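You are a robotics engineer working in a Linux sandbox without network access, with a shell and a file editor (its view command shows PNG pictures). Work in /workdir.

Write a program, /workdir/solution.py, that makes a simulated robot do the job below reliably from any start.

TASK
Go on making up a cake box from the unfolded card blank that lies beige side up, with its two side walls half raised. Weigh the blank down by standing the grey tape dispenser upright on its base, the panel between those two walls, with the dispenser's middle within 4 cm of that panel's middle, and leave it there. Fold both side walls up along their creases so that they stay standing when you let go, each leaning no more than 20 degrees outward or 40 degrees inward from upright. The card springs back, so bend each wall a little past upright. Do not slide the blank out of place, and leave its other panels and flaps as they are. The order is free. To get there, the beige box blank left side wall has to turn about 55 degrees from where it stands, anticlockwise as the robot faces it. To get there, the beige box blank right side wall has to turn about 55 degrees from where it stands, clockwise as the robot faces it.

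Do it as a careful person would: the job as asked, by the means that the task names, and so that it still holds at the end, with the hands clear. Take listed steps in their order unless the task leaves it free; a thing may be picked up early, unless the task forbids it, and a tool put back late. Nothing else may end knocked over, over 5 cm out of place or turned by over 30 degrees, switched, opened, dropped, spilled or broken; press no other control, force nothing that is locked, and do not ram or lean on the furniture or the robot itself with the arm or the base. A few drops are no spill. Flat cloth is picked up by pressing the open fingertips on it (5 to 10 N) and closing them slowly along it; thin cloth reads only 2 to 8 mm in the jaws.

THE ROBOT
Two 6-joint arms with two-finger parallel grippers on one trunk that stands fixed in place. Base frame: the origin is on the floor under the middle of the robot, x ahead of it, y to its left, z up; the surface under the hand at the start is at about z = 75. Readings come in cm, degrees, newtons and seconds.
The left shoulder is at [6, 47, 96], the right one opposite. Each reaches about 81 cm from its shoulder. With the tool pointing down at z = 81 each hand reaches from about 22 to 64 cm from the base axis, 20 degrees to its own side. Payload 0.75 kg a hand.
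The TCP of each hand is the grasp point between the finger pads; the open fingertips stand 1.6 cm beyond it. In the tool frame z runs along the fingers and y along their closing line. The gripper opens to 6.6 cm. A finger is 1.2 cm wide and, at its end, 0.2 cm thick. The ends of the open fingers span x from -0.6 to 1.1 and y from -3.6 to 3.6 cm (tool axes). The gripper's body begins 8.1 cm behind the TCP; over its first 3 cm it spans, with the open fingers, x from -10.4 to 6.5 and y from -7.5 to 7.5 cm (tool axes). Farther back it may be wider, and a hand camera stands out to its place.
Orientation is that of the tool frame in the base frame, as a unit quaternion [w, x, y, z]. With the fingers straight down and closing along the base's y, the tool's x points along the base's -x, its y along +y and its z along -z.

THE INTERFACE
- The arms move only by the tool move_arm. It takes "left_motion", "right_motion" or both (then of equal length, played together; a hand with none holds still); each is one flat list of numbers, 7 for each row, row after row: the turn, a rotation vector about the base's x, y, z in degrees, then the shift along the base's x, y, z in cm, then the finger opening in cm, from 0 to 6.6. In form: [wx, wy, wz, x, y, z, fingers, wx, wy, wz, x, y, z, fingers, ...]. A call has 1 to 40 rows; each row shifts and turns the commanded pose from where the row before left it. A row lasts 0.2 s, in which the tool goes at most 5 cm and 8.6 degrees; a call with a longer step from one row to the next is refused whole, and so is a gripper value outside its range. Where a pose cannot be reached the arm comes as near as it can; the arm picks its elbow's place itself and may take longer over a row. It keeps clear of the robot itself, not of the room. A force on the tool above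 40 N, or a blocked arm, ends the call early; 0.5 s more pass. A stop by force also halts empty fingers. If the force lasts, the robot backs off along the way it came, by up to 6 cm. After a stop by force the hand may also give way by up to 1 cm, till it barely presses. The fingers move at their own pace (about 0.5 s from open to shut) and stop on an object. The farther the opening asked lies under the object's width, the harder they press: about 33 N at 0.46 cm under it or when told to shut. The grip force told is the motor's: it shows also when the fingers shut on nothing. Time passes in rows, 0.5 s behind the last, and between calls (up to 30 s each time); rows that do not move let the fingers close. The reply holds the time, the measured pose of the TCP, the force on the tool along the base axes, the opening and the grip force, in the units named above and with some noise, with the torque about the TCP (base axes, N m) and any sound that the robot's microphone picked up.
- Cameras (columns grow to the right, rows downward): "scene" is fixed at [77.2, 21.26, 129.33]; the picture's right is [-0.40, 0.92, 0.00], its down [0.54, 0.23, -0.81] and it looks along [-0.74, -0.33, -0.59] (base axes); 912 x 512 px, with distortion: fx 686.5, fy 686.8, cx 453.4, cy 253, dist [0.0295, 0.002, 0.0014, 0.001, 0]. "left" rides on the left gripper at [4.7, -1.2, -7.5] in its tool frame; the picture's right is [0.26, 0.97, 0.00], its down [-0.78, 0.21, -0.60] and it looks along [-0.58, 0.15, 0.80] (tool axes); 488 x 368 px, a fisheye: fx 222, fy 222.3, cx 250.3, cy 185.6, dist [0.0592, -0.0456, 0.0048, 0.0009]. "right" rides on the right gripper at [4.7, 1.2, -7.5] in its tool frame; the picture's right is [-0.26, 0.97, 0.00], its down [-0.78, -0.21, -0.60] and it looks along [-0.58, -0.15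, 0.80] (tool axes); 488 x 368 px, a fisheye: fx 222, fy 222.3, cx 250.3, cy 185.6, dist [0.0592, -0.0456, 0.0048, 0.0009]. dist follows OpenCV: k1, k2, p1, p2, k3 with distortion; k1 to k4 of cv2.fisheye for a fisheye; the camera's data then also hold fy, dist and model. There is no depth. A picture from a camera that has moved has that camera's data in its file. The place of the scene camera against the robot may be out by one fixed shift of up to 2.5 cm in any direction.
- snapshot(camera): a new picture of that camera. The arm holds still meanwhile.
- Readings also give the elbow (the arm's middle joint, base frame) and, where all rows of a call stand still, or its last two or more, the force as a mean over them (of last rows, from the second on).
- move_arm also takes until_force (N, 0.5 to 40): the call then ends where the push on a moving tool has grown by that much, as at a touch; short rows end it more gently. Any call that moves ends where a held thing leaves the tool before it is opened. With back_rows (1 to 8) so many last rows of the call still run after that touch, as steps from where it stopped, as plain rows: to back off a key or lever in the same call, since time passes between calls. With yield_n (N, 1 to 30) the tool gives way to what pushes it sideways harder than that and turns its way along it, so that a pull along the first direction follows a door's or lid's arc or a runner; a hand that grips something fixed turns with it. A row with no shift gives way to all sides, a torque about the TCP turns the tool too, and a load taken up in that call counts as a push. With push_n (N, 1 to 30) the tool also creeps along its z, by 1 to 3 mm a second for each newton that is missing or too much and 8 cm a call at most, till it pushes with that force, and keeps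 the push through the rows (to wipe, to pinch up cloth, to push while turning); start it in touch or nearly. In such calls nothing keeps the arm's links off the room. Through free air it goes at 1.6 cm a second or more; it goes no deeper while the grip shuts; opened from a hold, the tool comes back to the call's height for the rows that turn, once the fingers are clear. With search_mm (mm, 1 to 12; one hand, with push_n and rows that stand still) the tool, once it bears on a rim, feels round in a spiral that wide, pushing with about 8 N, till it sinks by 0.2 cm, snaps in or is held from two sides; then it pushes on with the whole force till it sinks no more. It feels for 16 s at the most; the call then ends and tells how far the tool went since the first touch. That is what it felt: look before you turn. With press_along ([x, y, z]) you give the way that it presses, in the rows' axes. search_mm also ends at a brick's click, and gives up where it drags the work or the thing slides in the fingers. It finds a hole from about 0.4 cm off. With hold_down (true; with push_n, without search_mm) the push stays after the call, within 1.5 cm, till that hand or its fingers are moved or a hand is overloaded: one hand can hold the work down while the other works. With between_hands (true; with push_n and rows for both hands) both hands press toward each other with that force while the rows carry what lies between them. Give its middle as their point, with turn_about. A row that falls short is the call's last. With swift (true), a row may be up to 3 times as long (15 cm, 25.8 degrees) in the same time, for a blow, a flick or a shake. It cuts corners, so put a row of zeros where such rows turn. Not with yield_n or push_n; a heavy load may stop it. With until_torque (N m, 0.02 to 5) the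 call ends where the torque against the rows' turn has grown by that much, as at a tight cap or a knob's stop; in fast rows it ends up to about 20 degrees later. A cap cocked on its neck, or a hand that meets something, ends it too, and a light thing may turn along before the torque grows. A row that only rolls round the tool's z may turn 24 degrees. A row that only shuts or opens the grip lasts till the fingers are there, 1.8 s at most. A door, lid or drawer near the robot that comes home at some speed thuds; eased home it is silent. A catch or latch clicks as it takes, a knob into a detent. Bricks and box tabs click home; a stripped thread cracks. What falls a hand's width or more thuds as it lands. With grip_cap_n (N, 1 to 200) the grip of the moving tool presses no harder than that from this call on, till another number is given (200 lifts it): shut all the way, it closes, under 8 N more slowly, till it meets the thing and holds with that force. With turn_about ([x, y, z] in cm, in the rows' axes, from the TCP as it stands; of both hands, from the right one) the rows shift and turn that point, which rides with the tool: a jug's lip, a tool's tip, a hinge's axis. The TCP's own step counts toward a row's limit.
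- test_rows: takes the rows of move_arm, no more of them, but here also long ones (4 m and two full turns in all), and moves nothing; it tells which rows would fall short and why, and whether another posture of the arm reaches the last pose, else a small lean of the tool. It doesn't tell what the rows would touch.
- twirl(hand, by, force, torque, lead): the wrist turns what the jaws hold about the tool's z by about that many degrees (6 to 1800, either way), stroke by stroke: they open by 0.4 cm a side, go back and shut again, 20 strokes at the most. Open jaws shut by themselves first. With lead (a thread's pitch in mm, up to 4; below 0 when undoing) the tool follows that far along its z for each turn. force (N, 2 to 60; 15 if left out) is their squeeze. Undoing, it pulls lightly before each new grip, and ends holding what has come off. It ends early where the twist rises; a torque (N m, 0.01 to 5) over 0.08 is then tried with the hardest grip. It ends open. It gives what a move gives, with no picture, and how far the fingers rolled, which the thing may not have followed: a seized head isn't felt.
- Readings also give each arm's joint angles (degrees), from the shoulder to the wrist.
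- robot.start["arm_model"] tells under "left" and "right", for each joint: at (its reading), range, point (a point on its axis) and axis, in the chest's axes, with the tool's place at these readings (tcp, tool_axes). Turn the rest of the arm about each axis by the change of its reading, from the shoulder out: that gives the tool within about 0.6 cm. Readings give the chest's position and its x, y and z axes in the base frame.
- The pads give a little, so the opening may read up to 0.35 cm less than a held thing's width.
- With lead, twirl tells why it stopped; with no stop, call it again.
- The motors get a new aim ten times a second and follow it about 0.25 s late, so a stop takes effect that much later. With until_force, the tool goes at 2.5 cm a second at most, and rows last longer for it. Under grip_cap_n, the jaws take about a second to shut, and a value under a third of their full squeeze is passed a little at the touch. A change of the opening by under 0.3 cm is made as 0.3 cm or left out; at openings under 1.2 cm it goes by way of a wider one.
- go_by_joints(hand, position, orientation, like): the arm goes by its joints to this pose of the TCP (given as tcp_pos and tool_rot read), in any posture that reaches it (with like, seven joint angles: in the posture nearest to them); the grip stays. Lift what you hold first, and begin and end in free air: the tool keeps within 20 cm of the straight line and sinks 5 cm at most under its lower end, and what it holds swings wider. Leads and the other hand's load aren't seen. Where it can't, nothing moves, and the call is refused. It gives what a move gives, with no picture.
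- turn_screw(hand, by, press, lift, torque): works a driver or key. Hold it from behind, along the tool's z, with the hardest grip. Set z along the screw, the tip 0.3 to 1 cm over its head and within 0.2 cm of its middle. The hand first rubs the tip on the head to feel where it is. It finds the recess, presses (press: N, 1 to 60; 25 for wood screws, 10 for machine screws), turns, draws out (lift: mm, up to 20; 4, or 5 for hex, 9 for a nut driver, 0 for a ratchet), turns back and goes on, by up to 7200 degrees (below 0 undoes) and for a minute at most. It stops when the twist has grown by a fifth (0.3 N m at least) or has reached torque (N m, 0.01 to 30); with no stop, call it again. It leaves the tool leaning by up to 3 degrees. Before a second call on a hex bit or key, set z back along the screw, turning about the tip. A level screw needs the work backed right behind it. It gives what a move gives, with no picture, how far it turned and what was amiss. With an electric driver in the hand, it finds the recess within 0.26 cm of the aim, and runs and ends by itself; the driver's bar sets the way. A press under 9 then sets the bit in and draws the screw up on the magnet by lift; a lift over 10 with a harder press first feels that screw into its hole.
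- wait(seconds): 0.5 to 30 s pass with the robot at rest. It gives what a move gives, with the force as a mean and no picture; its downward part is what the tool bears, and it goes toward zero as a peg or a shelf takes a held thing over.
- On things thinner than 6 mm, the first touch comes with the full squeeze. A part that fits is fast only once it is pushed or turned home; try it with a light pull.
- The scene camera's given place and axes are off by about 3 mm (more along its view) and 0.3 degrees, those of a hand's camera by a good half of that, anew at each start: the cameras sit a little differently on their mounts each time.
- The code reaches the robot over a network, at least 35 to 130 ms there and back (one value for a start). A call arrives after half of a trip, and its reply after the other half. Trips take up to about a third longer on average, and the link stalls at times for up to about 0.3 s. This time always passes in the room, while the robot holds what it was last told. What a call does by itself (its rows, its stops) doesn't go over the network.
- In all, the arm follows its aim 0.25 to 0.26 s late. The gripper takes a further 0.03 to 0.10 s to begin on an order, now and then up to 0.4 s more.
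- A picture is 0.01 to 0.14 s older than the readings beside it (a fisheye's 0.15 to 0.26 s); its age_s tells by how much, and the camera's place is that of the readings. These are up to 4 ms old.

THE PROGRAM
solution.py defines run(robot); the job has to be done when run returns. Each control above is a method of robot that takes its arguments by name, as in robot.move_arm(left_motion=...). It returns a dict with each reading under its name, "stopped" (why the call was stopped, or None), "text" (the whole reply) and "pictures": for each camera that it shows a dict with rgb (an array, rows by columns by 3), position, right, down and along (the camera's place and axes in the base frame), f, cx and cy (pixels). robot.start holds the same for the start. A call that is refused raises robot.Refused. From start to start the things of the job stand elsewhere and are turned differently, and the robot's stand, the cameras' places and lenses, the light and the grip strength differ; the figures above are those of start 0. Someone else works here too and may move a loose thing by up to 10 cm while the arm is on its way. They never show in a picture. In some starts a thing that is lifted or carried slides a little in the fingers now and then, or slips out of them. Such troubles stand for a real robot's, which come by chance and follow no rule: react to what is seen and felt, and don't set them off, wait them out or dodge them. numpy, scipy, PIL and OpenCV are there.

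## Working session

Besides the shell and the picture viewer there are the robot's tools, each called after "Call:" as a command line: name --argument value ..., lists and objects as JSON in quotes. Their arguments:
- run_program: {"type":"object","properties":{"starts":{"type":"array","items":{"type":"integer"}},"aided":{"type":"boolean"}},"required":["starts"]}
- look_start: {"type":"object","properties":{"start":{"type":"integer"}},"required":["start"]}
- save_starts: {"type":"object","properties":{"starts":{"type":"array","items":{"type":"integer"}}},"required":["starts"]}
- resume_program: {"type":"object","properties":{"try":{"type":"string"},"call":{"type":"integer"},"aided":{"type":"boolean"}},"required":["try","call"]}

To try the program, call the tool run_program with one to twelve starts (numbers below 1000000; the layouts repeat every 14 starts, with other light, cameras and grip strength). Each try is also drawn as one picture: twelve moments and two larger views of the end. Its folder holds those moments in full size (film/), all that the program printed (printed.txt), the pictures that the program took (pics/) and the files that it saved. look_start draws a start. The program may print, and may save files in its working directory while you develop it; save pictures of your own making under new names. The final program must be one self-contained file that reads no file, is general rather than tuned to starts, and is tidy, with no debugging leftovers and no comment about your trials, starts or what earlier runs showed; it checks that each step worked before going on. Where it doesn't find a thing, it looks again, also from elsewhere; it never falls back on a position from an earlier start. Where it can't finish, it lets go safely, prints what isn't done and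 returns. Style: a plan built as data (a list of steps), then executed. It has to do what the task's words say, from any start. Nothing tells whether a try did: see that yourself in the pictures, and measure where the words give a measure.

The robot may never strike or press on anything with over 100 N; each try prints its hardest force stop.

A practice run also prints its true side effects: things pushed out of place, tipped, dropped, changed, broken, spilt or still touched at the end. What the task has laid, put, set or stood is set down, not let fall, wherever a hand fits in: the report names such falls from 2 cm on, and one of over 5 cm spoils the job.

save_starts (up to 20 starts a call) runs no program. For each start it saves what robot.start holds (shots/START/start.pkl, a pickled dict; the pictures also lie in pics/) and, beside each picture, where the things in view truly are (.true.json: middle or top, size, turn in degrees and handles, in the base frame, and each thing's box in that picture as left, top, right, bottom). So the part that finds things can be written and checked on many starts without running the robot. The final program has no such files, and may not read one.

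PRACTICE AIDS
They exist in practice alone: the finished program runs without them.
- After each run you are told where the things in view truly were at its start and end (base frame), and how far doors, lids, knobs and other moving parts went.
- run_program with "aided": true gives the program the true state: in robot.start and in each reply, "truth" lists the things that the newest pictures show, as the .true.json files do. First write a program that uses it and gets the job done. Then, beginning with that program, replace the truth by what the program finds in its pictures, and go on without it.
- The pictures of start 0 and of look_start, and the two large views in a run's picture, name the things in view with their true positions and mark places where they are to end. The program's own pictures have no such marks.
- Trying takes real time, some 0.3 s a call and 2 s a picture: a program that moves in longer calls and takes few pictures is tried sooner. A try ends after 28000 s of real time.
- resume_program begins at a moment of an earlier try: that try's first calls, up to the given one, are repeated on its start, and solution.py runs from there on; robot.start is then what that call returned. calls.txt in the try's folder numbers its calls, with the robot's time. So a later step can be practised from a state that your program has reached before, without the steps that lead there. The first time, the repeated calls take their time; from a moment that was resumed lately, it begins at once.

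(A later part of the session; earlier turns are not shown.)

```bash
cd /workdir && cat src/b_vision.py
```

```text
# ---------------------------------------------------------------- vision
# A state is a dict with "blank" (x, y, yaw), "tip" (how far the blank is tipped up about a side
# crease), "walls" (the angles from flat of the walls on the robot's right and left), "front" (that
# of the front wall), "dispenser" (x, y, z, yaw, pitch, roll) and "camera" (the rotation vector and
# shift that correct its pose).


def blank_pose(state):
    x, y, yaw = state["blank"]
    return frame((x, y, TABLE), turn(yaw))


def tipped_pose(state):
    """The blank's pose while a dispenser that stands on one of its side walls levers it up."""
    rotation = turn(roll=state["tip"][0])
    return blank_pose(state) @ frame(BASE_Y * abs(rotation[2, 1]) * UP, rotation)


def dispenser_pose(state):
    return frame(state["dispenser"][:3], turn(*state["dispenser"][3:]))


def dispenser_state(pose):
    return np.r_[pose[:3, 3], Rotation.from_matrix(pose[:3, :3]).as_euler("ZYX", degrees=True)]


def parts(state):
    """The name, pose, faces and corner points of each part that a state holds."""
    found = []
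    if "blank" in state:
        pose = tipped_pose(state)
        found.append(("blank", pose, *resting_panels(*state["front"])))
        for hand, angle in zip(HANDS, state["walls"]):
            face = side_wall(SIDE[hand], angle)
            found.append((hand + " wall", pose, [face], face[0]))
    if "dispenser" in state:
        found.append(("dispenser", dispenser_pose(state), DISPENSER, DISPENSER_POINTS))
    return found


def white_balanced(rgb):
    image = cv2.GaussianBlur(rgb.astype(np.float32), (0, 0), 0.7)
    pixels = image[::4, ::4].reshape(-1, 3)
    pixels = pixels[(pixels.min(1) > 30) & (pixels.max(1) < 245) & (np.ptp(pixels, axis=1) < 0.25 * pixels.max(1))]
    return image / np.median(pixels / pixels.mean(1, keepdims=True), axis=0) if len(pixels) > 200 else image


def camera_pose(picture):
    axes = np.column_stack([picture[axis] for axis in ("right", "down", "along")])
    return frame(picture["position"], Rotation.from_matrix(axes).as_matrix())


class View:
    """One picture. Its pose is corrected about a pivot: the TCP, or the fixed camera itself."""

    def __init__(self, picture, tool=None, opening=None):
        self.lens = picture
        self.pose = camera_pose(picture)
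        image = white_balanced(picture["rgb"])
        red, green, blue = cv2.split(image)
        self.chroma = np.clip(np.minimum(green - blue - 0.4 * np.maximum(red - green, 0), red - blue), 0, None)
        self.yellow = np.clip((self.chroma / (green + 40) - 0.07) / 0.06, 0, 1)
        self.green = np.clip(((green - red) / (green + 20) - 0.1) / 0.15, 0, 1)
        self.coloured = np.clip((np.ptp(image, axis=2) / (image.max(2) + 20) - 0.15) / 0.15, 0, 1)
        self.pivot = (self.pose if tool is None else tool)[:3, 3]
        self.fingers = [] if tool is None else placed(tool, finger_faces(opening))
        self.range = np.inf if tool is None else 20.0  # how far round the pivot things show clearly enough

    def correction(self, state):
        rotation = from_rotvec(state["camera"][:3])
        return frame(self.pivot + state["camera"][3:] - rotation @ self.pivot, rotation)

    def camera(self, state):
        return self.correction(state) @ self.pose

    def project(self, state, points):
        """The pixels of points; those that the lens cannot see land far outside the picture."""
        x, y, z = np.moveaxis(apply(np.linalg.inv(self.camera(state)), points), -1, 0)
        k, radius = self.lens["dist"], np.hypot(x, y) + 1e-9
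        angle = np.arctan2(radius, z)
        if self.lens["model"] == "fisheye":
            scale = angle * np.polyval([k[3], k[2], k[1], k[0], 1], angle ** 2) / radius
            u, v, seen = x * scale, y * scale, angle < 1.07
        else:
            x, y = x / np.maximum(z, 1e-3), y / np.maximum(z, 1e-3)
            r2 = x * x + y * y
            scale = np.polyval([k[4], k[1], k[0], 1], r2)
            u = x * scale + 2 * k[2] * x * y + k[3] * (r2 + 2 * x * x)
            v = y * scale + 2 * k[3] * x * y + k[2] * (r2 + 2 * y * y)
            seen = angle < 1.0
        pixels = np.stack([self.lens["f"] * u + self.lens["cx"], self.lens["fy"] * v + self.lens["cy"]], -1)
        return np.where(seen[..., None], pixels, -1000.0)

    def contains(self, pixels, margin=3):
        return ((pixels > margin) & (pixels < np.array(self.yellow.shape[::-1]) - margin)).all(-1)

    def mesh(self, state):
        """All that the state and the fingers put in view, and the part of each point."""
        faces, names = [], []
        for name, pose, own, points in parts(state):
            faces += placed(pose, own)
            names += [name] * len(points)
        return Mesh(faces + placed(self.correction(state), self.fingers)), np.array(names)

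    def expects(self, state, points, part):
        """The look that the picture should have toward each point, and whether it is that of this part."""
        (mesh, names), eye = self.mesh(state), self.camera(state)[:3, 3]
        look, _, index = mesh.cast(eye, unit(points - eye))
        return look, np.isin(index, np.flatnonzero(names == part))


def sample(image, pixels):
    return ndimage.map_coordinates(image, [pixels[..., 1], pixels[..., 0]], order=1, mode="constant")


class Outline:
    """Points on the models' edges where the picture should change from plain to yellow."""

    def __init__(self, view, state):
        mesh, names = view.mesh(state)
        edges = mesh.edges[mesh.edges[:, 0] < len(names)]
        edges = edges[np.unique(mesh.points[edges].mean(1).round(3), axis=0, return_index=True)[1]]
        eye = view.camera(state)[:3, 3]
        a, b = mesh.points[edges.T]
        seen_lengths = np.linalg.norm(np.cross(unit((a + b) / 2 - eye), b - a), axis=1)
        counts = np.maximum(1, np.round(seen_lengths / 0.4)).astype(int)
        ends = np.repeat(edges, counts, axis=0)
        share = np.concatenate([(np.arange(n) + 0.5) / n for n in counts])[:, None]
        a, b = mesh.points[ends.T]
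        offset = a + share * (b - a) - eye
        rays, across = unit(offset), unit(np.cross(offset, b - a)) / view.lens["f"]
        (one, one_depth, _), (other, other_depth, _) = (mesh.cast(eye, rays + s * across) for s in (0.05, -0.05))
        in_front = np.minimum(one_depth, other_depth) > np.linalg.norm(offset, axis=1) - 0.3
        keep = np.flatnonzero((one + other == YELLOW) & in_front)
        for look, s in ((one, 3), (other, -3)):
            beside = rays[keep] + s * across[keep]
            keep = keep[(mesh.cast(eye, beside)[0] == look[keep]) & view.contains(view.project(state, eye + beside))]
        self.view, self.ends, self.share, self.names = view, ends[keep], share[keep], names[ends[keep, 0]]
        self.distances = np.linalg.norm(offset[keep], axis=1)
        inward = across[keep] * np.where(one[keep] == YELLOW, 1, -1)[:, None]
        self.normals = unit(view.project(state, eye + rays[keep] + inward) - self.pixels(state))

    def pixels(self, state):
        points = np.vstack([apply(pose, own) for _, pose, _, own in parts(state)])
        a, b = points[self.ends.T]
        return self.view.project(state, a + self.share * (b - a))

    def contrast(self, state, reach):
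        """How much yellower the picture is inside each point than outside it."""
        pixels, step = self.pixels(state), reach * self.normals
        return sample(self.view.yellow, pixels + step) - sample(self.view.yellow, pixels - step)

    def offsets(self, state, reach):
        """How far along its normal each point lies from a yellow edge, and whether one is there."""
        steps = np.arange(-reach - 3, reach + 3.01, 0.25)
        line = self.pixels(state)[:, None] + steps[:, None] * self.normals[:, None]
        slope = 4 * ndimage.gaussian_filter1d(sample(self.view.chroma, line), 3, axis=1, order=1)[:, 12:-12]
        mask = sample(self.view.yellow, line)
        slope = slope * (mask[:, 24:] - mask[:, :-24] > 0.4)
        steps = steps[12:-12]
        best = (slope * np.exp(-0.5 * (steps / (reach + 4)) ** 2)).argmax(1)
        return steps[best], (slope.max(1) > 2) & (np.abs(steps[best]) < reach)


def shifted(state, keys, change):
    sizes = np.cumsum([len(state[key]) for key in keys])[:-1]
    return {**state, **{key: state[key] + part for key, part in zip(keys, np.split(change, sizes))}}


def refine(view, prior, spread, state=None, reaches=(10, 6, 4, 3), tie=dict):
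    """Fit the entries named in spread (their doubts about the prior) to the picture's edges.

    tie completes a state with the entries that follow from the fitted ones.
    """
    state, keys = state or prior, list(spread)
    sigma = np.concatenate([spread[key] for key in keys]).astype(float)
    for reach in reaches:
        outline = Outline(view, state)
        if len(outline.names) < 8:
            break
        offsets, found = outline.offsets(state, reach)
        pixels = outline.pixels(state)
        slopes = np.column_stack([((outline.pixels(tie(shifted(state, keys, 1e-3 * step))) - pixels)
                                   * outline.normals).sum(1) * 1e3 for step in np.diag(sigma)])
        gone = np.concatenate([state[key] - prior[key] for key in keys]) / sigma
        change = np.zeros(len(sigma))
        for scale in np.geomspace(reach, reach / 5, 6):
            weights = 0.5 * found / (1 + ((offsets - slopes @ change) / scale) ** 2) ** 1.5
            change = np.linalg.solve(slopes.T * weights @ slopes + np.eye(len(sigma)),
                                     slopes.T * weights @ offsets - gone)
        state = tie(shifted(state, keys, change * sigma))
    return state


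def support(view, state):
    """For each part: how many of its outline's points lie on an edge, and their share."""
    outline = Outline(view, state)
    offsets, found = outline.offsets(state, 5)
    good = found & (np.abs(offsets) < np.maximum(2, 0.1 * view.lens["f"] / outline.distances))
    return {name: (int(good[outline.names == name].sum()),
                   good[outline.names == name].sum() / max(1, (outline.names == name).sum()))
            for name, _, _, _ in parts(state)}


def best_fit(view, states):
    return max(states, key=lambda state: sum(count * share for count, share in support(view, state).values()))


def aim(view, state):
    """Turn a hand camera's pose to where the models' outline best parts yellow from plain."""
    outline = Outline(view, state)
    if len(outline.names) < 8:
        return state
    for step, reach in ((3.0, 8), (1.0, 4)):
        trials = [shifted(state, ["camera"], np.r_[step * np.array(turns), 0, 0, 0])
                  for turns in itertools.product(range(-2, 3), repeat=3)]
        state = max(trials, key=lambda trial: outline.contrast(trial, reach).mean())
    return state


def locate(view, prior, spread):
    """Like refine, for a hand camera whose pose may be several degrees out."""
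    return best_fit(view, [refine(view, prior, spread, start) for start in (prior, aim(view, prior))])


def finger_shift(view, tool):
    """How far the open fingers lie from their place in a hand's picture (tool axes), or None."""
    state = {"camera": np.zeros(6)}
    axes = tool[:3, :3].T @ view.pose[:3, :3]
    grid = np.array(list(itertools.product(np.linspace(-1, 1, 15), repeat=3))) * (0.6, 0.6, 1.1) @ axes.T
    shift = np.zeros(3)
    for size, blur in ((1.0, 1.3), (0.2, 0.7)):
        grey = cv2.GaussianBlur(view.lens["rgb"].mean(2), (0, 0), blur)
        shifts, scores = shift + size * grid, []
        for side in (1, -1):
            corners = FINGER_END * (1, side, 1)
            points = np.linspace(corners[[0, 1, 3]], corners[[1, 2, 4]], 10)[1:-1]
            along = unit(np.diff(view.project(state, apply(tool, points[[0, -1]])), axis=0))
            inward = side * 1.5 * along[..., ::-1] * (-1, 1)
            pixels = view.project(state, apply(tool, points + shifts[:, None, None]))
            scores.append((sample(grey, pixels - inward) - sample(grey, pixels + inward)).mean((1, 2)))
        best = np.argmax(np.sum(scores, axis=0))
        shift = shifts[best]
    return shift if np.min(scores, axis=0)[best] > 15 else None


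def blank_probes():
    """Points that look yellow and points that do not, on and round the blank."""
    mesh = Mesh(resting_panels(FRONT_ANGLE)[0] + [side_wall(side, 45) for side in (1, -1)])
    x, y = np.meshgrid(np.arange(-16.0, 31, 1.5), np.arange(-16.5, 17, 1.5))
    eye = 1000 * UP
    rays = unit(np.stack([x, y, 0 * x], -1).reshape(-1, 3) - eye)
    look, distance, _ = mesh.cast(eye, rays)
    points = eye + rays * np.minimum(distance, -eye[2] / rays[:, 2])[:, None]
    near = ndimage.binary_dilation((look == YELLOW).reshape(x.shape), iterations=2).ravel()
    return points[look == YELLOW], points[near & (look != YELLOW)]


def tape_probes():
    """Two choices of points that look yellow and points that do not: for a plain and for any background."""
    arc = [(x, z) for x, z in circle(ROLL_X, ROLL_Z, ROLL_R, 24) if x > ROLL_X and z > ROLL_Z + 1]
    top = np.array([(x, 0, z) for x, z in [*np.linspace(*STRIP, 12)[1:], *arc]])
    ends = [(-8.0, 0, 5.5), (-9.0, 0, 5.5), (8.0, 0, 4.0), (9.0, 0, 4.0)]
    beside = np.vstack([top + (0, 2.4, 0), top - (0, 2.4, 0), ends])
    body = np.vstack([CHEEK_RIMS[::2] * (0.95, 0.85, 1), CHEEK_RIMS[1::2] * (0.95, 0.85, 0.3)])
    return (top, beside), (top, body)


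def peaks(view, state, probes, yaws, count):
    """The places (x, y, yaw) on the table where the probes agree best with the picture."""
    cell, rim = 0.5, 72
    xs, ys = np.arange(15, 70, cell), np.arange(-60, 60, cell)
    x, y = np.meshgrid(*(axis[0] + cell * np.arange(-rim, len(axis) + rim) for axis in (xs, ys)), indexing="ij")
    layers = []
    for z in range(9):
        pixels = view.project(state, np.stack([x, y, 0 * x + TABLE + z], -1))
        layers.append(((sample(view.yellow, pixels) - 0.5) * view.contains(pixels)).astype(np.float32))
    scores = np.zeros((len(yaws), len(xs), len(ys)), np.float32)
    for score, yaw in zip(scores, yaws):
        for points, sign in zip(probes, (1, -1)):
            for i, j, z in np.round(points @ turn(yaw).T / (cell, cell, 1) + (rim, rim, 0)).astype(int):
                score += layers[z][i:i + len(xs), j:j + len(ys)] * (sign / len(points))
    scores *= np.hypot(xs[:, None] - view.pivot[0], ys - view.pivot[1]) < view.range
    tops = np.argwhere((scores == ndimage.maximum_filter(scores, 7)) & (scores > 0.25))
    tops = sorted(tops, key=lambda top: -scores[tuple(top)])[:count]
    return [(xs[i], ys[j], float(yaws[k])) for k, i, j in tops]


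def convincing(count, share, least=20):
    return count >= least and share >= 0.55


def find_blank(view, state, camera_doubt):
    """The state with the blank that a picture shows anywhere on the table, or None."""
    spread, reaches = {"blank": (3, 3, 8), "camera": camera_doubt}, (16, 12, 8, 5, 3)
    for place in peaks(view, state, blank_probes(), np.arange(-180, 180, 5), 3):
        priors = [{**state, "blank": np.array(place), "tip": np.zeros(1), "front": np.array([angle])}
                  for angle in (FRONT_ANGLE, 0.0)]
        fit = best_fit(view, [refine(view, prior, spread, reaches=reaches) for prior in priors])
        tipped = refine(view, priors[0], {**spread, "tip": (5,)}, reaches=(24, 20, *reaches))
        if support(view, tipped)["blank"][1] > support(view, fit)["blank"][1] + 0.15:
            fit = tipped
        if convincing(*support(view, fit)["blank"], least=60):
            return fit
    return None


def cutter_contrast(view, state):
    """How much lighter the dispenser's cutter end looks than its dark hub."""
    grey = cv2.GaussianBlur(view.lens["rgb"].mean(2), (0, 0), 1.0) + 10
    cutter, hub = (sample(grey, view.project(state, apply(dispenser_pose(state), [(x, y, z), (x, -y, z)])))
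                   for x, y, z in ((-6.7, 1.9, 5.4), (ROLL_X, 1.6, 5.6)))
    return (cutter.min() - hub.min()) / (cutter.min() + hub.min()) if min(*cutter, *hub) > 0 else 0.0


def body_colour(view, state):
    """The share of the dispenser's grey body that looks coloured in the picture."""
    points = apply(dispenser_pose(state), np.vstack([CHEEK_RIMS * (0.95, 0.85, share) for share in (0.3, 0.6, 0.95)]))
    pixels, (look, own) = view.project(state, points), view.expects(state, points, "dispenser")
    seen = own & (look == PLAIN) & view.contains(pixels)
    return sample(view.coloured, pixels[seen]).mean() if seen.any() else 1.0


def find_dispenser(view, state, last_place=None):
    """The state with the upright dispenser that a picture shows anywhere on the table, or None."""
    def standing(x, y, yaw):
        return {**state, "dispenser": np.array([x, y, TABLE, yaw, 0, 0])}

    places = [] if last_place is None else [last_place]
    for probes in tape_probes():
        likely = peaks(view, state, probes, np.arange(-180, 180, 6), 30)
        places += itertools.islice((place for place in likely if body_colour(view, standing(*place)) < 0.5), 7)
    best, best_score, spread = None, 0.0, {"dispenser": (2, 2, 0.15, 12, 0.5, 0.5)}
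    for skew in (0, 12, -12):
        for x, y, yaw in places:
            fit = refine(view, standing(x, y, yaw + skew), spread, reaches=(14, 10, 6, 4, 3))
            count, share = support(view, fit)["dispenser"]
            contrast, colour = cutter_contrast(view, fit), body_colour(view, fit)
            score = share + contrast - colour
            if convincing(count, share) and contrast > -0.05 and colour < 0.3 and score > best_score:
                best, best_score = fit, score
        if best_score > 1.0:
            break
    return best


def find_held(view, state):
    """The state with the hand's pose refitted, and the dispenser as it has slid and swivelled between the pads."""
    held = np.linalg.inv(view.correction(state)) @ dispenser_pose(state)
    pads = apply(np.linalg.inv(held), view.pivot)

    def tie(trial):
        x, z, pitch = trial["slide"]
        slide = frame(pads + (x, 0, z), turn(0, pitch)) @ frame(-pads)
        return {**trial, "dispenser": dispenser_state(view.correction(trial) @ held @ slide)}

    outline = Outline(view, state)
    trials = [tie({**state, "slide": np.array(slide)})
              for slide in itertools.product((-0.8, -0.4, 0, 0.4, 0.8), (0, -0.5, -1, -1.5), range(-20, 21, 5))]
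    trials.sort(key=lambda trial: -outline.contrast(trial, 5).sum())
    fits = [refine(view, prior, {"slide": (0.4, 0.4, 3)}, reaches=(20, 14, 10, 6, 4), tie=tie)
            for prior in [{**state, "slide": np.zeros(3)}] + trials[:4]]
    shares = [support(view, fit)["dispenser"][1] for fit in fits]
    fit = fits[np.argmax(shares) if max(shares) > max(0.75, shares[0] + 0.15) else 0]
    return refine(view, fit, {"camera": (1.5, 1.5, 1, 0.5, 0.5, 0.4)}, reaches=(40, 28, 18, 10, 5), tie=tie)


def find_wall(view, state, hand):
    """The state with the wall on that hand's side at the angle that explains the picture best."""
    side, angles = SIDE[hand], np.arange(0.0, 160, 2.5)
    x, radius, angle = np.meshgrid(np.linspace(-5.6, 5.6, 10), (4.5, WALL), np.radians(angles + 1.25))
    swept = np.stack([x, side * (BASE_Y + radius * np.cos(angle)), radius * np.sin(angle)], -1)
    points = apply(tipped_pose(state), swept.reshape(-1, 3))
    pixels = view.project(state, points)
    yellow, green = ((sample(mask, pixels) - 0.5) * view.contains(pixels) for mask in (view.yellow, view.green))

    def with_angle(angle):
        return {**state, "walls": np.where(np.array(HANDS) == hand, angle, state["walls"])}

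    def agreement(angle):
        look, own = view.expects(with_angle(angle), points, hand + " wall")
        return yellow @ (look == YELLOW) + green @ (own & (look == PLAIN))

    return with_angle(max(angles, key=agreement))
```

```bash
cd /workdir && cat src/c_arm.py
```

```text
# ---------------------------------------------------------------- arms and cameras

OPEN, SHUT = 6.6, 0.0
FINGERTIP = np.array([-0.25, 0.0, 1.6])  # the leading edge of the fingertips, in the tool's frame
TRAVEL_Z = TABLE + 14.0
JOINTS = [0, 1, 3, 4, 5, 6]
SLACK = np.array([0.15, 0.0, 0.4, 0.15, 0.25, 0.0])  # how far friction lets a moving joint trail its command
SLACK_PER_CM = np.array([0.0, 0.022, 0.0, 0.0, 0.0, 0.0])  # and how that grows with the reach
PLATFORM_X, PLATFORM_Z = 18.0, 85.0  # the edge of the robot's own platform, with a margin
HAND_CORNERS = [(6.5, -2.5, -7.5), (6.5, 2.5, -7.5), (3, -7.5, -8), (3, 7.5, -8), (-3, -7.5, -8), (-3, 7.5, -8),
                (-10.4, -3, -8), (-10.4, 3, -8), (2, -7, -5), (2, 7, -5)]


class Trouble(Exception):
    """A step did not work out."""


def tool_pose(position, yaw, lean=0.0):
    """The fingers point down and, by the lean, along the heading yaw; they close across it."""
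    return frame(position, turn(yaw, -lean) @ np.diag([-1.0, 1.0, -1.0]))


def heading(pose):
    return np.degrees(np.arctan2(-pose[0, 1], pose[1, 1]))


def raised(pose, height):
    return frame(height * UP) @ pose


def way(start, end):
    """The rotation vector and the shift from one pose to another."""
    return np.r_[to_rotvec(end[:3, :3] @ start[:3, :3].T), end[:3, 3] - start[:3, 3]]


def stepped(pose, step):
    return frame(pose[:3, 3] + step[3:], from_rotvec(step[:3]) @ pose[:3, :3])


def corner(one, other, opposite):
    """The angle between two sides of a triangle, in radians."""
    return np.arccos(np.clip((one ** 2 + other ** 2 - opposite ** 2) / (2 * one * other), -1, 1))


def divided(poses, turn_step, shift_step):
    """The way through the poses as steps of at most that size."""
    steps = []
    for start, end in zip(poses, poses[1:]):
        step = way(start, end)
        n = int(max(np.linalg.norm(step[:3]) / turn_step, np.linalg.norm(step[3:]) / shift_step)) + 1
        steps += [step / n] * n
    return steps


class SceneCamera:
    doubt = (0.3, 0.3, 0.3, 0.01, 0.01, 1.5)

    def __init__(self, robot):
        self.robot, self.error = robot, np.zeros(6)

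    def view(self):
        return View(self.robot.snapshot(camera="scene")["pictures"]["scene"])


class Arm:
    """One arm with its camera, driven in true poses rather than in those the joints read."""

    doubt = (3.0, 3.0, 3.0, 0.5, 0.5, 0.5)

    def __init__(self, robot, hand):
        self.robot, self.hand, self.reply, self.opening = robot, hand, robot.start, OPEN
        self.error = np.zeros(6)  # the way from the read pose to the true one
        self.read = self.command = self.read_pose()
        self.mount = np.linalg.inv(self.read) @ camera_pose(robot.start["pictures"][hand])
        self.mount_error = np.zeros(3)
        self.play = np.zeros(6)  # where each joint stands in its slack, from -1 to 1
        self.lift_lever = 50.5  # the longest lever at which the shoulder can raise the dispenser
        self.model = robot.start["arm_model"][hand]
        self.pivots = np.vstack([self.model["point"], self.model["tcp"]]) + robot.start["chest position"]
        self.upper, self.fore, self.length = np.linalg.norm(np.diff(self.pivots[1::2], axis=0), axis=1)

    def reading(self, name):
        return np.array(self.reply[f"{self.hand}_{name}"])

    def read_pose(self):
        return frame(self.reading("tcp_pos"), Rotation.from_quat(np.roll(self.reading("tool_rot"), -1)).as_matrix())

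    @property
    def pose(self):
        return stepped(self.read, self.error)

    @property
    def holding(self):
        """Whether the fingers are shut on the dispenser's body."""
        return self.opening == SHUT and abs(self.reading("gripper_width") - 2 * DISPENSER_Y) < 0.5

    def view(self):
        picture = self.robot.snapshot(camera=self.hand)["pictures"][self.hand]
        self.read = camera_pose(picture) @ np.linalg.inv(self.mount)
        picture = {**picture, "position": picture["position"] - self.read[:3, :3] @ self.mount_error}
        return View(picture, self.read, float(self.reading("gripper_width")))

    def wrist(self, poses):
        return poses[..., :3, 3] - self.length * poses[..., :3, 2] - self.pivots[1]

    def strain(self, poses):
        """How hard poses are to reach: infinitely so at full stretch, the wrist's limits or the robot's platform."""
        axes = from_rotvec(-self.error[:3]) @ poses[:, :3, :3]
        wrist = poses[:, :3, 3] - self.error[3:] - self.length * axes[..., 2] - self.pivots[1]
        span = np.linalg.norm(wrist, axis=1, keepdims=True)
        sideways = unit(np.cross(UP, wrist))
        droop = corner(self.fore, span, self.upper)
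        forearm = (np.cos(droop) * wrist + np.sin(droop) * np.cross(sideways, wrist)) / span
        hinge = unit(np.cross(forearm, axes[..., 2]))
        cosines = np.sum([hinge * sideways, forearm * axes[..., 2], hinge * axes[..., 1]], axis=2)
        roll, bend, twist = np.degrees(np.arccos(np.clip(cosines, -1, 1)))
        x, _, z = np.moveaxis(poses[:, :3, :3] @ np.transpose(HAND_CORNERS) + poses[:, :3, 3:], 1, 0)
        spare = self.upper + self.fore - span[:, 0]
        possible = ((spare > 2.5) & (spare < 38) & (roll < 85) & (bend > 17) & (bend < 105) & (twist < 160)
                    & ((x > PLATFORM_X) | (z > PLATFORM_Z)).all(1))
        return np.where(possible, 0.16 * np.maximum(10.5 - spare, 0) ** 4, np.inf)

    def outward(self, poses):
        return unit(self.wrist(poses) * (1, 1, 0))

    def lever(self, poses):
        """How far out the weight of the arm and of its load hangs from the shoulder."""
        middle = 0.56 * self.wrist(poses) + 0.44 * (poses[..., :3, 3] - self.pivots[1])
        return (middle * self.outward(poses)).sum(-1)

    def elevation(self, poses):
        """How steeply the upper arm stands."""
        wrist = self.wrist(poses)
        span = np.linalg.norm(wrist, axis=-1)
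        return np.degrees(np.arcsin(wrist[..., 2] / span) + corner(self.upper, span, self.fore))

    def carries(self, path):
        """Whether the arm can take the dispenser along a path: far out, its shoulder can hold it but not raise it."""
        rising = np.diff(self.elevation(path)) > 0.3
        return np.isfinite(self.strain(path)).all() and (self.lever(path[:-1])[rising] <= self.lift_lever).all()

    def elbow_lift(self, pose, height):
        """The pose raised by the elbow alone, which also takes it farther out."""
        poses = np.array([frame(height * UP + out * self.outward(pose)) @ pose for out in np.linspace(0, height, 30)])
        return poses[np.abs(self.elevation(poses) - self.elevation(pose)).argmin()]

    def swing(self, start, end):
        """Poses from start to end that turn the way round which the wrist allows."""
        bearings = [np.degrees(np.arctan2(*self.wrist(pose)[1::-1])) for pose in (start, end)]
        first, last = (bearing + wrap(heading(pose) - bearing) for pose, bearing in zip((start, end), bearings))
        spin = np.r_[(last - first) * UP, 0, 0, 0]
        rest = way(start, stepped(end, -spin))
        shares = np.linspace(0, 1, 2 + int(max(abs(last - first) / 25, np.linalg.norm(rest[3:]) / 7)))[1:]
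        return [stepped(stepped(start, share * rest), share * spin) for share in shares]

    def linkage(self, angles):
        """At these joint angles: the tool's motion for a degree of each joint, and for its slack."""
        moved, axes, pivots = np.eye(4), [], []
        for i, angle in zip(JOINTS, angles):
            axes.append(moved[:3, :3] @ self.model["axis"][i])
            pivots.append(apply(moved, self.pivots[i]))
            rotation = from_rotvec((angle - self.model["at"][i]) * axes[-1])
            moved = frame(pivots[-1], rotation) @ frame(-pivots[-1]) @ moved
        jacobian = np.hstack([axes, np.radians(np.cross(axes, apply(moved, self.pivots[-1]) - pivots))]).T
        return jacobian, jacobian * (SLACK + SLACK_PER_CM * np.linalg.norm(pivots[4] - pivots[1]))

    def drive(self, commands, speed=3.5, rest=1):
        """Run through commanded poses at speed cm a row."""
        steps = divided([self.command] + commands, 7.5, speed) + [np.zeros(6)] * rest
        for first in range(0, len(steps), 40):
            rows = [float(value) for step in steps[first:first + 40] for value in (*step, self.opening)]
            self.reply = self.robot.move_arm(**{self.hand + "_motion": rows})
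            self.read = self.read_pose()
            if self.reply["stopped"]:
                self.command, self.play = self.read, np.zeros(6)
                raise Trouble(f"the {self.hand} arm was {self.reply['stopped']}")
            for step in steps[first:first + 40]:
                self.command = stepped(self.command, step)

    def move(self, poses, speed=1.2):
        """Go through true poses. The command leads by the arm's present sag and by each joint's slack."""
        angles, pose, commands = self.reading("joint angles")[JOINTS], self.read, []
        jacobian, slack = self.linkage(angles)
        sag = way(self.read, self.command) - slack @ self.play
        for step in divided([pose] + [stepped(goal, -self.error) for goal in poses], 14, 6):
            turns = np.linalg.lstsq(jacobian, step, rcond=0.01)[0]
            play = np.clip(self.play + turns / 0.12, -1, 1)
            if np.linalg.norm(slack[3:] @ (play - self.play)) > 0.5:
                commands.append(stepped(pose, sag + slack @ play))
            self.play, angles, pose = play, angles + turns, stepped(pose, step)
            jacobian, slack = self.linkage(angles)
            commands.append(stepped(pose, sag + slack @ play))
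        self.drive(commands, speed)

    def grip(self, opening):
        self.opening = opening
        self.drive([], rest=4)

    def rise(self):
        """Lift the hand straight up above the things on the table, and then out of a far reach."""
        missing = TRAVEL_Z - self.pose[2, 3]
        if missing > 2:
            self.move([raised(self.pose, max(missing - 3, 0)), self.drawn_in(raised(self.pose, missing))], speed=1.8)

    def travel(self, pose):
        """Take the empty hand to a pose, upright and above everything on the table."""
        self.rise()
        step = way(self.pose, pose)
        if np.linalg.norm(step[:3]) < 25 and np.linalg.norm(step[3:5]) < 3:
            self.move([pose], speed=2.5)
            return
        start, end = (tool_pose((*p[:2, 3], max(p[2, 3], TRAVEL_Z + 1)), heading(p)) for p in (self.pose, pose))
        start, end = (self.drawn_in(p) for p in (start, end))
        self.move([start] + self.swing(start, end) + [raised(pose, max(0, TRAVEL_Z - pose[2, 3])), pose], speed=3.5)

    def drawn_in(self, pose):
        """The pose, brought as much nearer to the shoulder as an easy reach asks."""
        return frame(-self.outward(pose) * max(0, np.linalg.norm(self.wrist(pose)[:2]) - 50)) @ pose

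    def park(self):
        pose = tool_pose((28, 44 * SIDE[self.hand], TABLE + 22), -30 * SIDE[self.hand])
        if np.linalg.norm(way(self.pose, pose)[3:]) > 4:
            self.travel(pose)
```

```bash
cd /workdir && sed -n 1,260p src/d_job.py
```

```text
# ---------------------------------------------------------------- planning the dispenser's way

GRASP_Z, GRASP_LEANS, GRASP_OFFSETS = 2.6, (0, 12, 20, 27, 33), (0, 1.5)
LOW_CARD, HEADROOM = 1.8, 2.0  # the height of the nearly flat panels, and of the carried dispenser over card
LEAST_BEND = 100.0  # the dispenser must leave each wall room to be bent so far from flat
FRONT_LIMIT = -17.0  # how far before the base's middle the dispenser may stand, short of the table's edge
FOOT_CORNERS = np.array(rectangle(-DISPENSER_X, DISPENSER_X, -DISPENSER_Y, DISPENSER_Y))
FOOT_RIM = np.linspace(FOOT_CORNERS, np.roll(FOOT_CORNERS, 1, axis=0), 12).reshape(-1, 2)

# Strips in the blank's frame that run on toward the lid: where they begin in x, and their range in |y|.
WHOLE_BLANK = (-BASE_X - WALL, 0.0, BASE_Y + WALL)
SIDE_WALLS = (-BASE_X, BASE_Y, BASE_Y + WALL)

Transfer = namedtuple("Transfer", "cost arm grasp target")


def footprint(state, poses):
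    """The x and y, in the blank's frame, of points round the foot of dispensers."""
    poses = np.linalg.inv(blank_pose(state)) @ poses
    return np.moveaxis(poses[..., :2, :2] @ FOOT_RIM.T + poses[..., :2, 3:], -2, 0)


def gap(state, poses, strip, hands=HANDS):
    """How far dispensers stay from a strip of the blank on those hands' sides."""
    x, y = footprint(state, poses)
    y = np.max([SIDE[hand] * y for hand in hands], axis=0)
    return np.hypot(np.maximum(strip[0] - x, 0), y - np.clip(y, *strip[1:])).min(-1)


def platform_gap(poses):
    return (poses[..., 0, :2] @ FOOT_CORNERS.T).min(-1) + poses[..., 0, 3] - PLATFORM_X


def front_angle(state, poses):
    """The angle that standing dispensers leave the front wall at: it gives way as they overhang its crease."""
    x, y = footprint(state, poses)
    overhang = np.where((x > -BASE_X - WALL) & (np.abs(y) < BASE_Y + WALL), -BASE_X - x, 0).max(-1)
    return FRONT_ANGLE * np.clip(1 - overhang / 0.7, 0, 1)


def bend_room(state, poses, margin=0.0):
    """How far from flat each of the two walls can be bent before it comes within the margin of dispensers."""
    poses = np.linalg.inv(blank_pose(state)) @ poses
    x, y, z = np.moveaxis(poses[..., :3, :3] @ CHEEK_RIMS.T + poses[..., :3, 3:], -2, 0)
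    angles = np.degrees([np.arctan2(z, SIDE[hand] * y + margin - BASE_Y) for hand in HANDS])
    return np.where(np.abs(x) < BASE_X + 0.5 + margin, angles, 180).min(-1)


def slides(state, source, shift):
    """Whether the dispenser can be drawn along the table that far without taking the blank with it."""
    end = frame(shift) @ source
    room = np.clip(gap(state, source, WHOLE_BLANK) - 0.2, 0.1, 1.5)
    clear = gap(state, np.linspace(source, end, 6), WHOLE_BLANK).min() > room
    return np.linalg.norm(shift) < 1.0 or (clear and footprint(state, end)[0].mean() > FRONT_LIMIT)


def carry_height(state, poses):
    """How high the dispenser must be held to pass over the blank by way of these poses."""
    poses, heights = np.linspace(poses[:-1], poses[1:], 4), [LOW_CARD]
    for hand, angle in zip(HANDS, np.radians(np.minimum(state["walls"], 90))):
        upper_half = (-BASE_X, BASE_Y + WALL * np.cos(angle) / 2, BASE_Y + WALL * np.cos(angle))
        if gap(state, poses, upper_half, [hand]).min() < 1.5:
            heights.append(WALL * np.sin(angle))
    return HEADROOM + max(heights)


def carry_path(arm, state, grasp, source, target):
    """The hand's way from where it takes off: up as far as need be, and over to the target.

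    Too far out for the shoulder to lift, the dispenser is first drawn in along the table, or else the elbow lifts it.
    """
    start = source @ grasp
    shift = -arm.outward(start) * max(0, arm.lever(start) - arm.lift_lever + 0.01)
    by_shoulder = slides(state, source, shift)
    start = frame(shift * by_shoulder) @ start
    height = carry_height(state, np.array([start] + arm.swing(start, target @ grasp)) @ np.linalg.inv(grasp))
    top = raised(start, height) if by_shoulder else arm.elbow_lift(start, height)
    return np.array([start, top] + arm.swing(top, raised(target @ grasp, height)))


class Planner:
    """Finds the easiest route onto the base: one transfer, or two with a stop where one hold will not do."""

    def __init__(self, arms, state):
        self.state, self.source = state, dispenser_pose(state)
        self.holds = [(arm, frame(GRASP_Z * UP, turn(end)) @ tool_pose((-offset, 0, 0), 0, lean),
                       200 + 0.1 * lean ** 2 + 30 * offset)
                      for arm in arms for end in (0, 180) for lean in GRASP_LEANS for offset in GRASP_OFFSETS]

    def poses(self, x, y, yaw, tilt):
        """Dispensers at places in the blank's frame, tilted on a long edge."""
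        poses = np.tile(np.eye(4), (len(x), 1, 1))
        poses[:, :3, :3] = Rotation.from_euler("ZX", np.column_stack([yaw, tilt]), degrees=True).as_matrix()
        poses[:, :3, 3] = np.column_stack([x, y, DISPENSER_Y * np.abs(poses[:, 2, 1])])
        return blank_pose(self.state) @ poses

    def seats(self):
        """Ways to set the dispenser on the base, and their drawbacks.

        It is longer than the base, and should overhang the flat back wall rather than the raised front wall.
        An arm reaches farther if it sets the dispenser down a little askew, off the middle or near edge first.
        """
        x, y, skew, end, tilt = np.transpose(list(itertools.product(
            (1.5, -1.0), np.arange(-1.6, 1.7, 0.4), range(-24, 25, 6), (0, 180), range(-15, 16, 5))))
        standing = self.poses(x, y, end + skew, 0 * tilt)
        room = bend_room(self.state, standing, margin=0.5).min(0)
        drawbacks = (350 * (front_angle(self.state, standing) == 0) + 50 * y ** 2 + 0.2 * skew ** 2 + 0.7 * tilt ** 2
                     + 0.4 * np.maximum(LEAST_BEND + 12 - room, 0) ** 2)
        return self.poses(x, y, end + skew, tilt)[room > LEAST_BEND], drawbacks[room > LEAST_BEND]

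    def stops(self):
        """Places to set the dispenser down on the way, and their drawbacks: near the table's edge, or on the card."""
        side = np.sign(footprint(self.state, self.source)[1].mean())
        x, y, yaw = np.transpose(list(itertools.product(
            (FRONT_LIMIT, -15, -13, -10, -6, -3), (6, 10, 13, 15, 17, 18, 19, 20, 22, 25, 29), range(0, 360, 15))))
        poses = self.poses(x, side * y, yaw, 0 * yaw)
        drawbacks = 0.3 * np.maximum(-11 - x, 0) ** 4 + 600 * (gap(self.state, poses, WHOLE_BLANK) < 1.25)
        free = (gap(self.state, poses, SIDE_WALLS) > 1.25) & (platform_gap(poses) > 1)
        return poses[free], drawbacks[free]

    def placing(self, poses):
        """For each hold and each pose, the cost of setting the dispenser down there."""
        return np.array([arm.strain(poses @ grasp) for arm, grasp, _ in self.holds])

    def picking(self, poses):
        return self.placing(poses) + [drawback + 15 * np.maximum(arm.lever(poses @ grasp) - arm.lift_lever + 2, 0)
                                      for arm, grasp, drawback in self.holds]

    def transfer(self, source, targets, drawbacks):
        """The easiest pick and place to one of the targets, or None."""
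        costs = self.picking(source[None]) + self.placing(targets) + drawbacks
        options = [(row[index], hold, index) for hold, row in enumerate(costs) for index in np.argsort(row)[:8]]
        for cost, hold, index in sorted(option for option in options if np.isfinite(option[0])):
            arm, grasp, _ = self.holds[hold]
            path = carry_path(arm, self.state, grasp, source, targets[index])
            clear = platform_gap(path @ np.linalg.inv(grasp)).min() > min(0, platform_gap(source) - 0.3)
            if clear and arm.carries(path):
                return Transfer(cost, arm, grasp, targets[index])
        return None

    def route(self):
        (seats, seat_drawbacks), (stops, stop_drawbacks) = self.seats(), self.stops()
        best = [self.transfer(self.source, seats, seat_drawbacks)]
        least = best[0].cost if best[0] else np.inf
        bounds = ((self.picking(self.source[None]) + self.placing(stops)).min(0) + stop_drawbacks
                  + (self.picking(stops) + (self.placing(seats) + seat_drawbacks).min(1, keepdims=True)).min(0))
        for index in np.argsort(bounds):
            if bounds[index] >= least:
                break
            route = [self.transfer(self.source, stops[[index]], stop_drawbacks[index]),
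                     self.transfer(stops[index], seats, seat_drawbacks)]
            if all(route) and route[0].cost + route[1].cost < least:
                best, least = route, route[0].cost + route[1].cost
        if not all(best):
            raise Trouble("no arm can take the dispenser to the base")
        return best


# ---------------------------------------------------------------- the job

SPRING_BACK = 17.0
WALL_AIM, WALL_LEAST, WALL_MOST = 96.0, 80.0, 122.0
PUSH_RADIUS, PUSH_LEAN = 5.0, 35.0
STANDING = (0.3, 0.3, 0.08, 1.5, 0.3, 0.3)  # doubt about the pose of a dispenser that stands where it was seen
SEARCH_PLACES = ((33, -32), (47, -28), (46, -14), (30, -14), (36, -1), (40, 12), (36, 28))


class Stance(namedtuple("Stance", "blank side skew dip")):
    """A hand facing a side wall from outside: turned by skew toward the lid, and leaning by dip more to reach far."""

    def facing(self, out, height, lean):
        return self.blank @ tool_pose((0, self.side * (BASE_Y + out), height), self.side * (self.skew - 90), lean)

    def overlook(self, out=8.0):
        return self.facing(out, 14.5, 12 + self.dip)

    def tips(self, out, height):
        """The pose with the foremost fingertip so far out from the crease and so high."""
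        lean = PUSH_LEAN + self.dip * np.clip((PUSH_RADIUS - 1 - out) / 6, 0, 1)
        return self.facing(out + 3.5 * np.sin(np.radians(self.skew)), height, lean) @ frame(-FINGERTIP)

    def sweep(self, first, last):
        """Poses that take the fingertips round the crease, between two angles from flat.

        Low down they keep farther out, to lift a wall's edge rather than shove the blank by it.
        """
        angles = np.linspace(first, last, 2 + int(abs(last - first) / 12))
        radii = PUSH_RADIUS + np.interp(angles, (10, 40), (1.0, 0.0))
        return [self.tips(r * np.cos(angle), r * np.sin(angle)) for r, angle in zip(radii, np.radians(angles))]


class Job:
    """The steps of the job. Each checks its own result, and leaves alone what it finds done."""

    def __init__(self, robot):
        self.scene = SceneCamera(robot)
        self.arms = {hand: Arm(robot, hand) for hand in HANDS}
        self.state = {"walls": np.array([45.0, 45.0])}
        self.calibrated = set()
        self.home = None  # where the blank lay at first
        self.target = self.in_hand = None  # of the held dispenser: where it is bound, and its pose in the tool's frame
        self.waypoints = []  # what is left of the carrying hand's way there

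    # ---- looking

    def viewpoints(self, last_place):
        """Cameras to search with, one after another, each brought into place."""
        yield self.scene
        if last_place is not None:
            yield self.hover(*last_place[:2])
        self.park()
        yield self.scene
        for x, y in SEARCH_PLACES:
            yield self.hover(x, y)

    def hover(self, x, y):
        """Bring the nearer hand high over a place on the table."""
        arm = self.take("left" if y > 0 else "right")
        arm.travel(arm.drawn_in(tool_pose((x, y, TABLE + 22), -45 * SIDE[arm.hand])))
        return arm

    def survey(self):
        """Find the blank and the dispenser anew, wherever they are."""
        found = {"walls": self.state["walls"]}
        last_place = self.state["dispenser"][[0, 1, 3]] if "dispenser" in self.state else None
        for eye in self.viewpoints(last_place):
            view, state = eye.view(), {**found, "camera": eye.error}
            if "blank" not in found:
                state = find_blank(view, state, eye.doubt) or state
            elif eye is not self.scene:
                fit = locate(view, state, {"camera": eye.doubt})
                state = fit if convincing(*support(view, fit)["blank"], least=60) else state
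            if "dispenser" not in found:
                state = find_dispenser(view, state, last_place) or state
            eye.error = state.pop("camera")
            found = state
            if "blank" in found and "dispenser" in found:
                self.state = found
                return
        raise Trouble("the " + ("upright dispenser" if "blank" in found else "blank") + " is nowhere to be seen")

    def look(self, arm, part):
        """Measure where a hand truly is, from a picture that has to show that part where it is thought to be."""
        view = arm.view()
        spread = {"camera": arm.doubt, "dispenser": STANDING, "front": (2,)}
        fit = locate(view, {**self.state, "camera": arm.error}, spread)
        if not convincing(*support(view, fit)[part]):
            raise Trouble(f"the {part} is not where it was seen")
        self.adopt(arm, fit)
        return view

    def adopt(self, arm, fit):
        arm.error = fit["camera"]
        self.state = {key: fit[key] for key in self.state}

    def park(self, hands=HANDS):
        for hand in hands:
            self.arms[hand].park()

    def take(self, hand):
```

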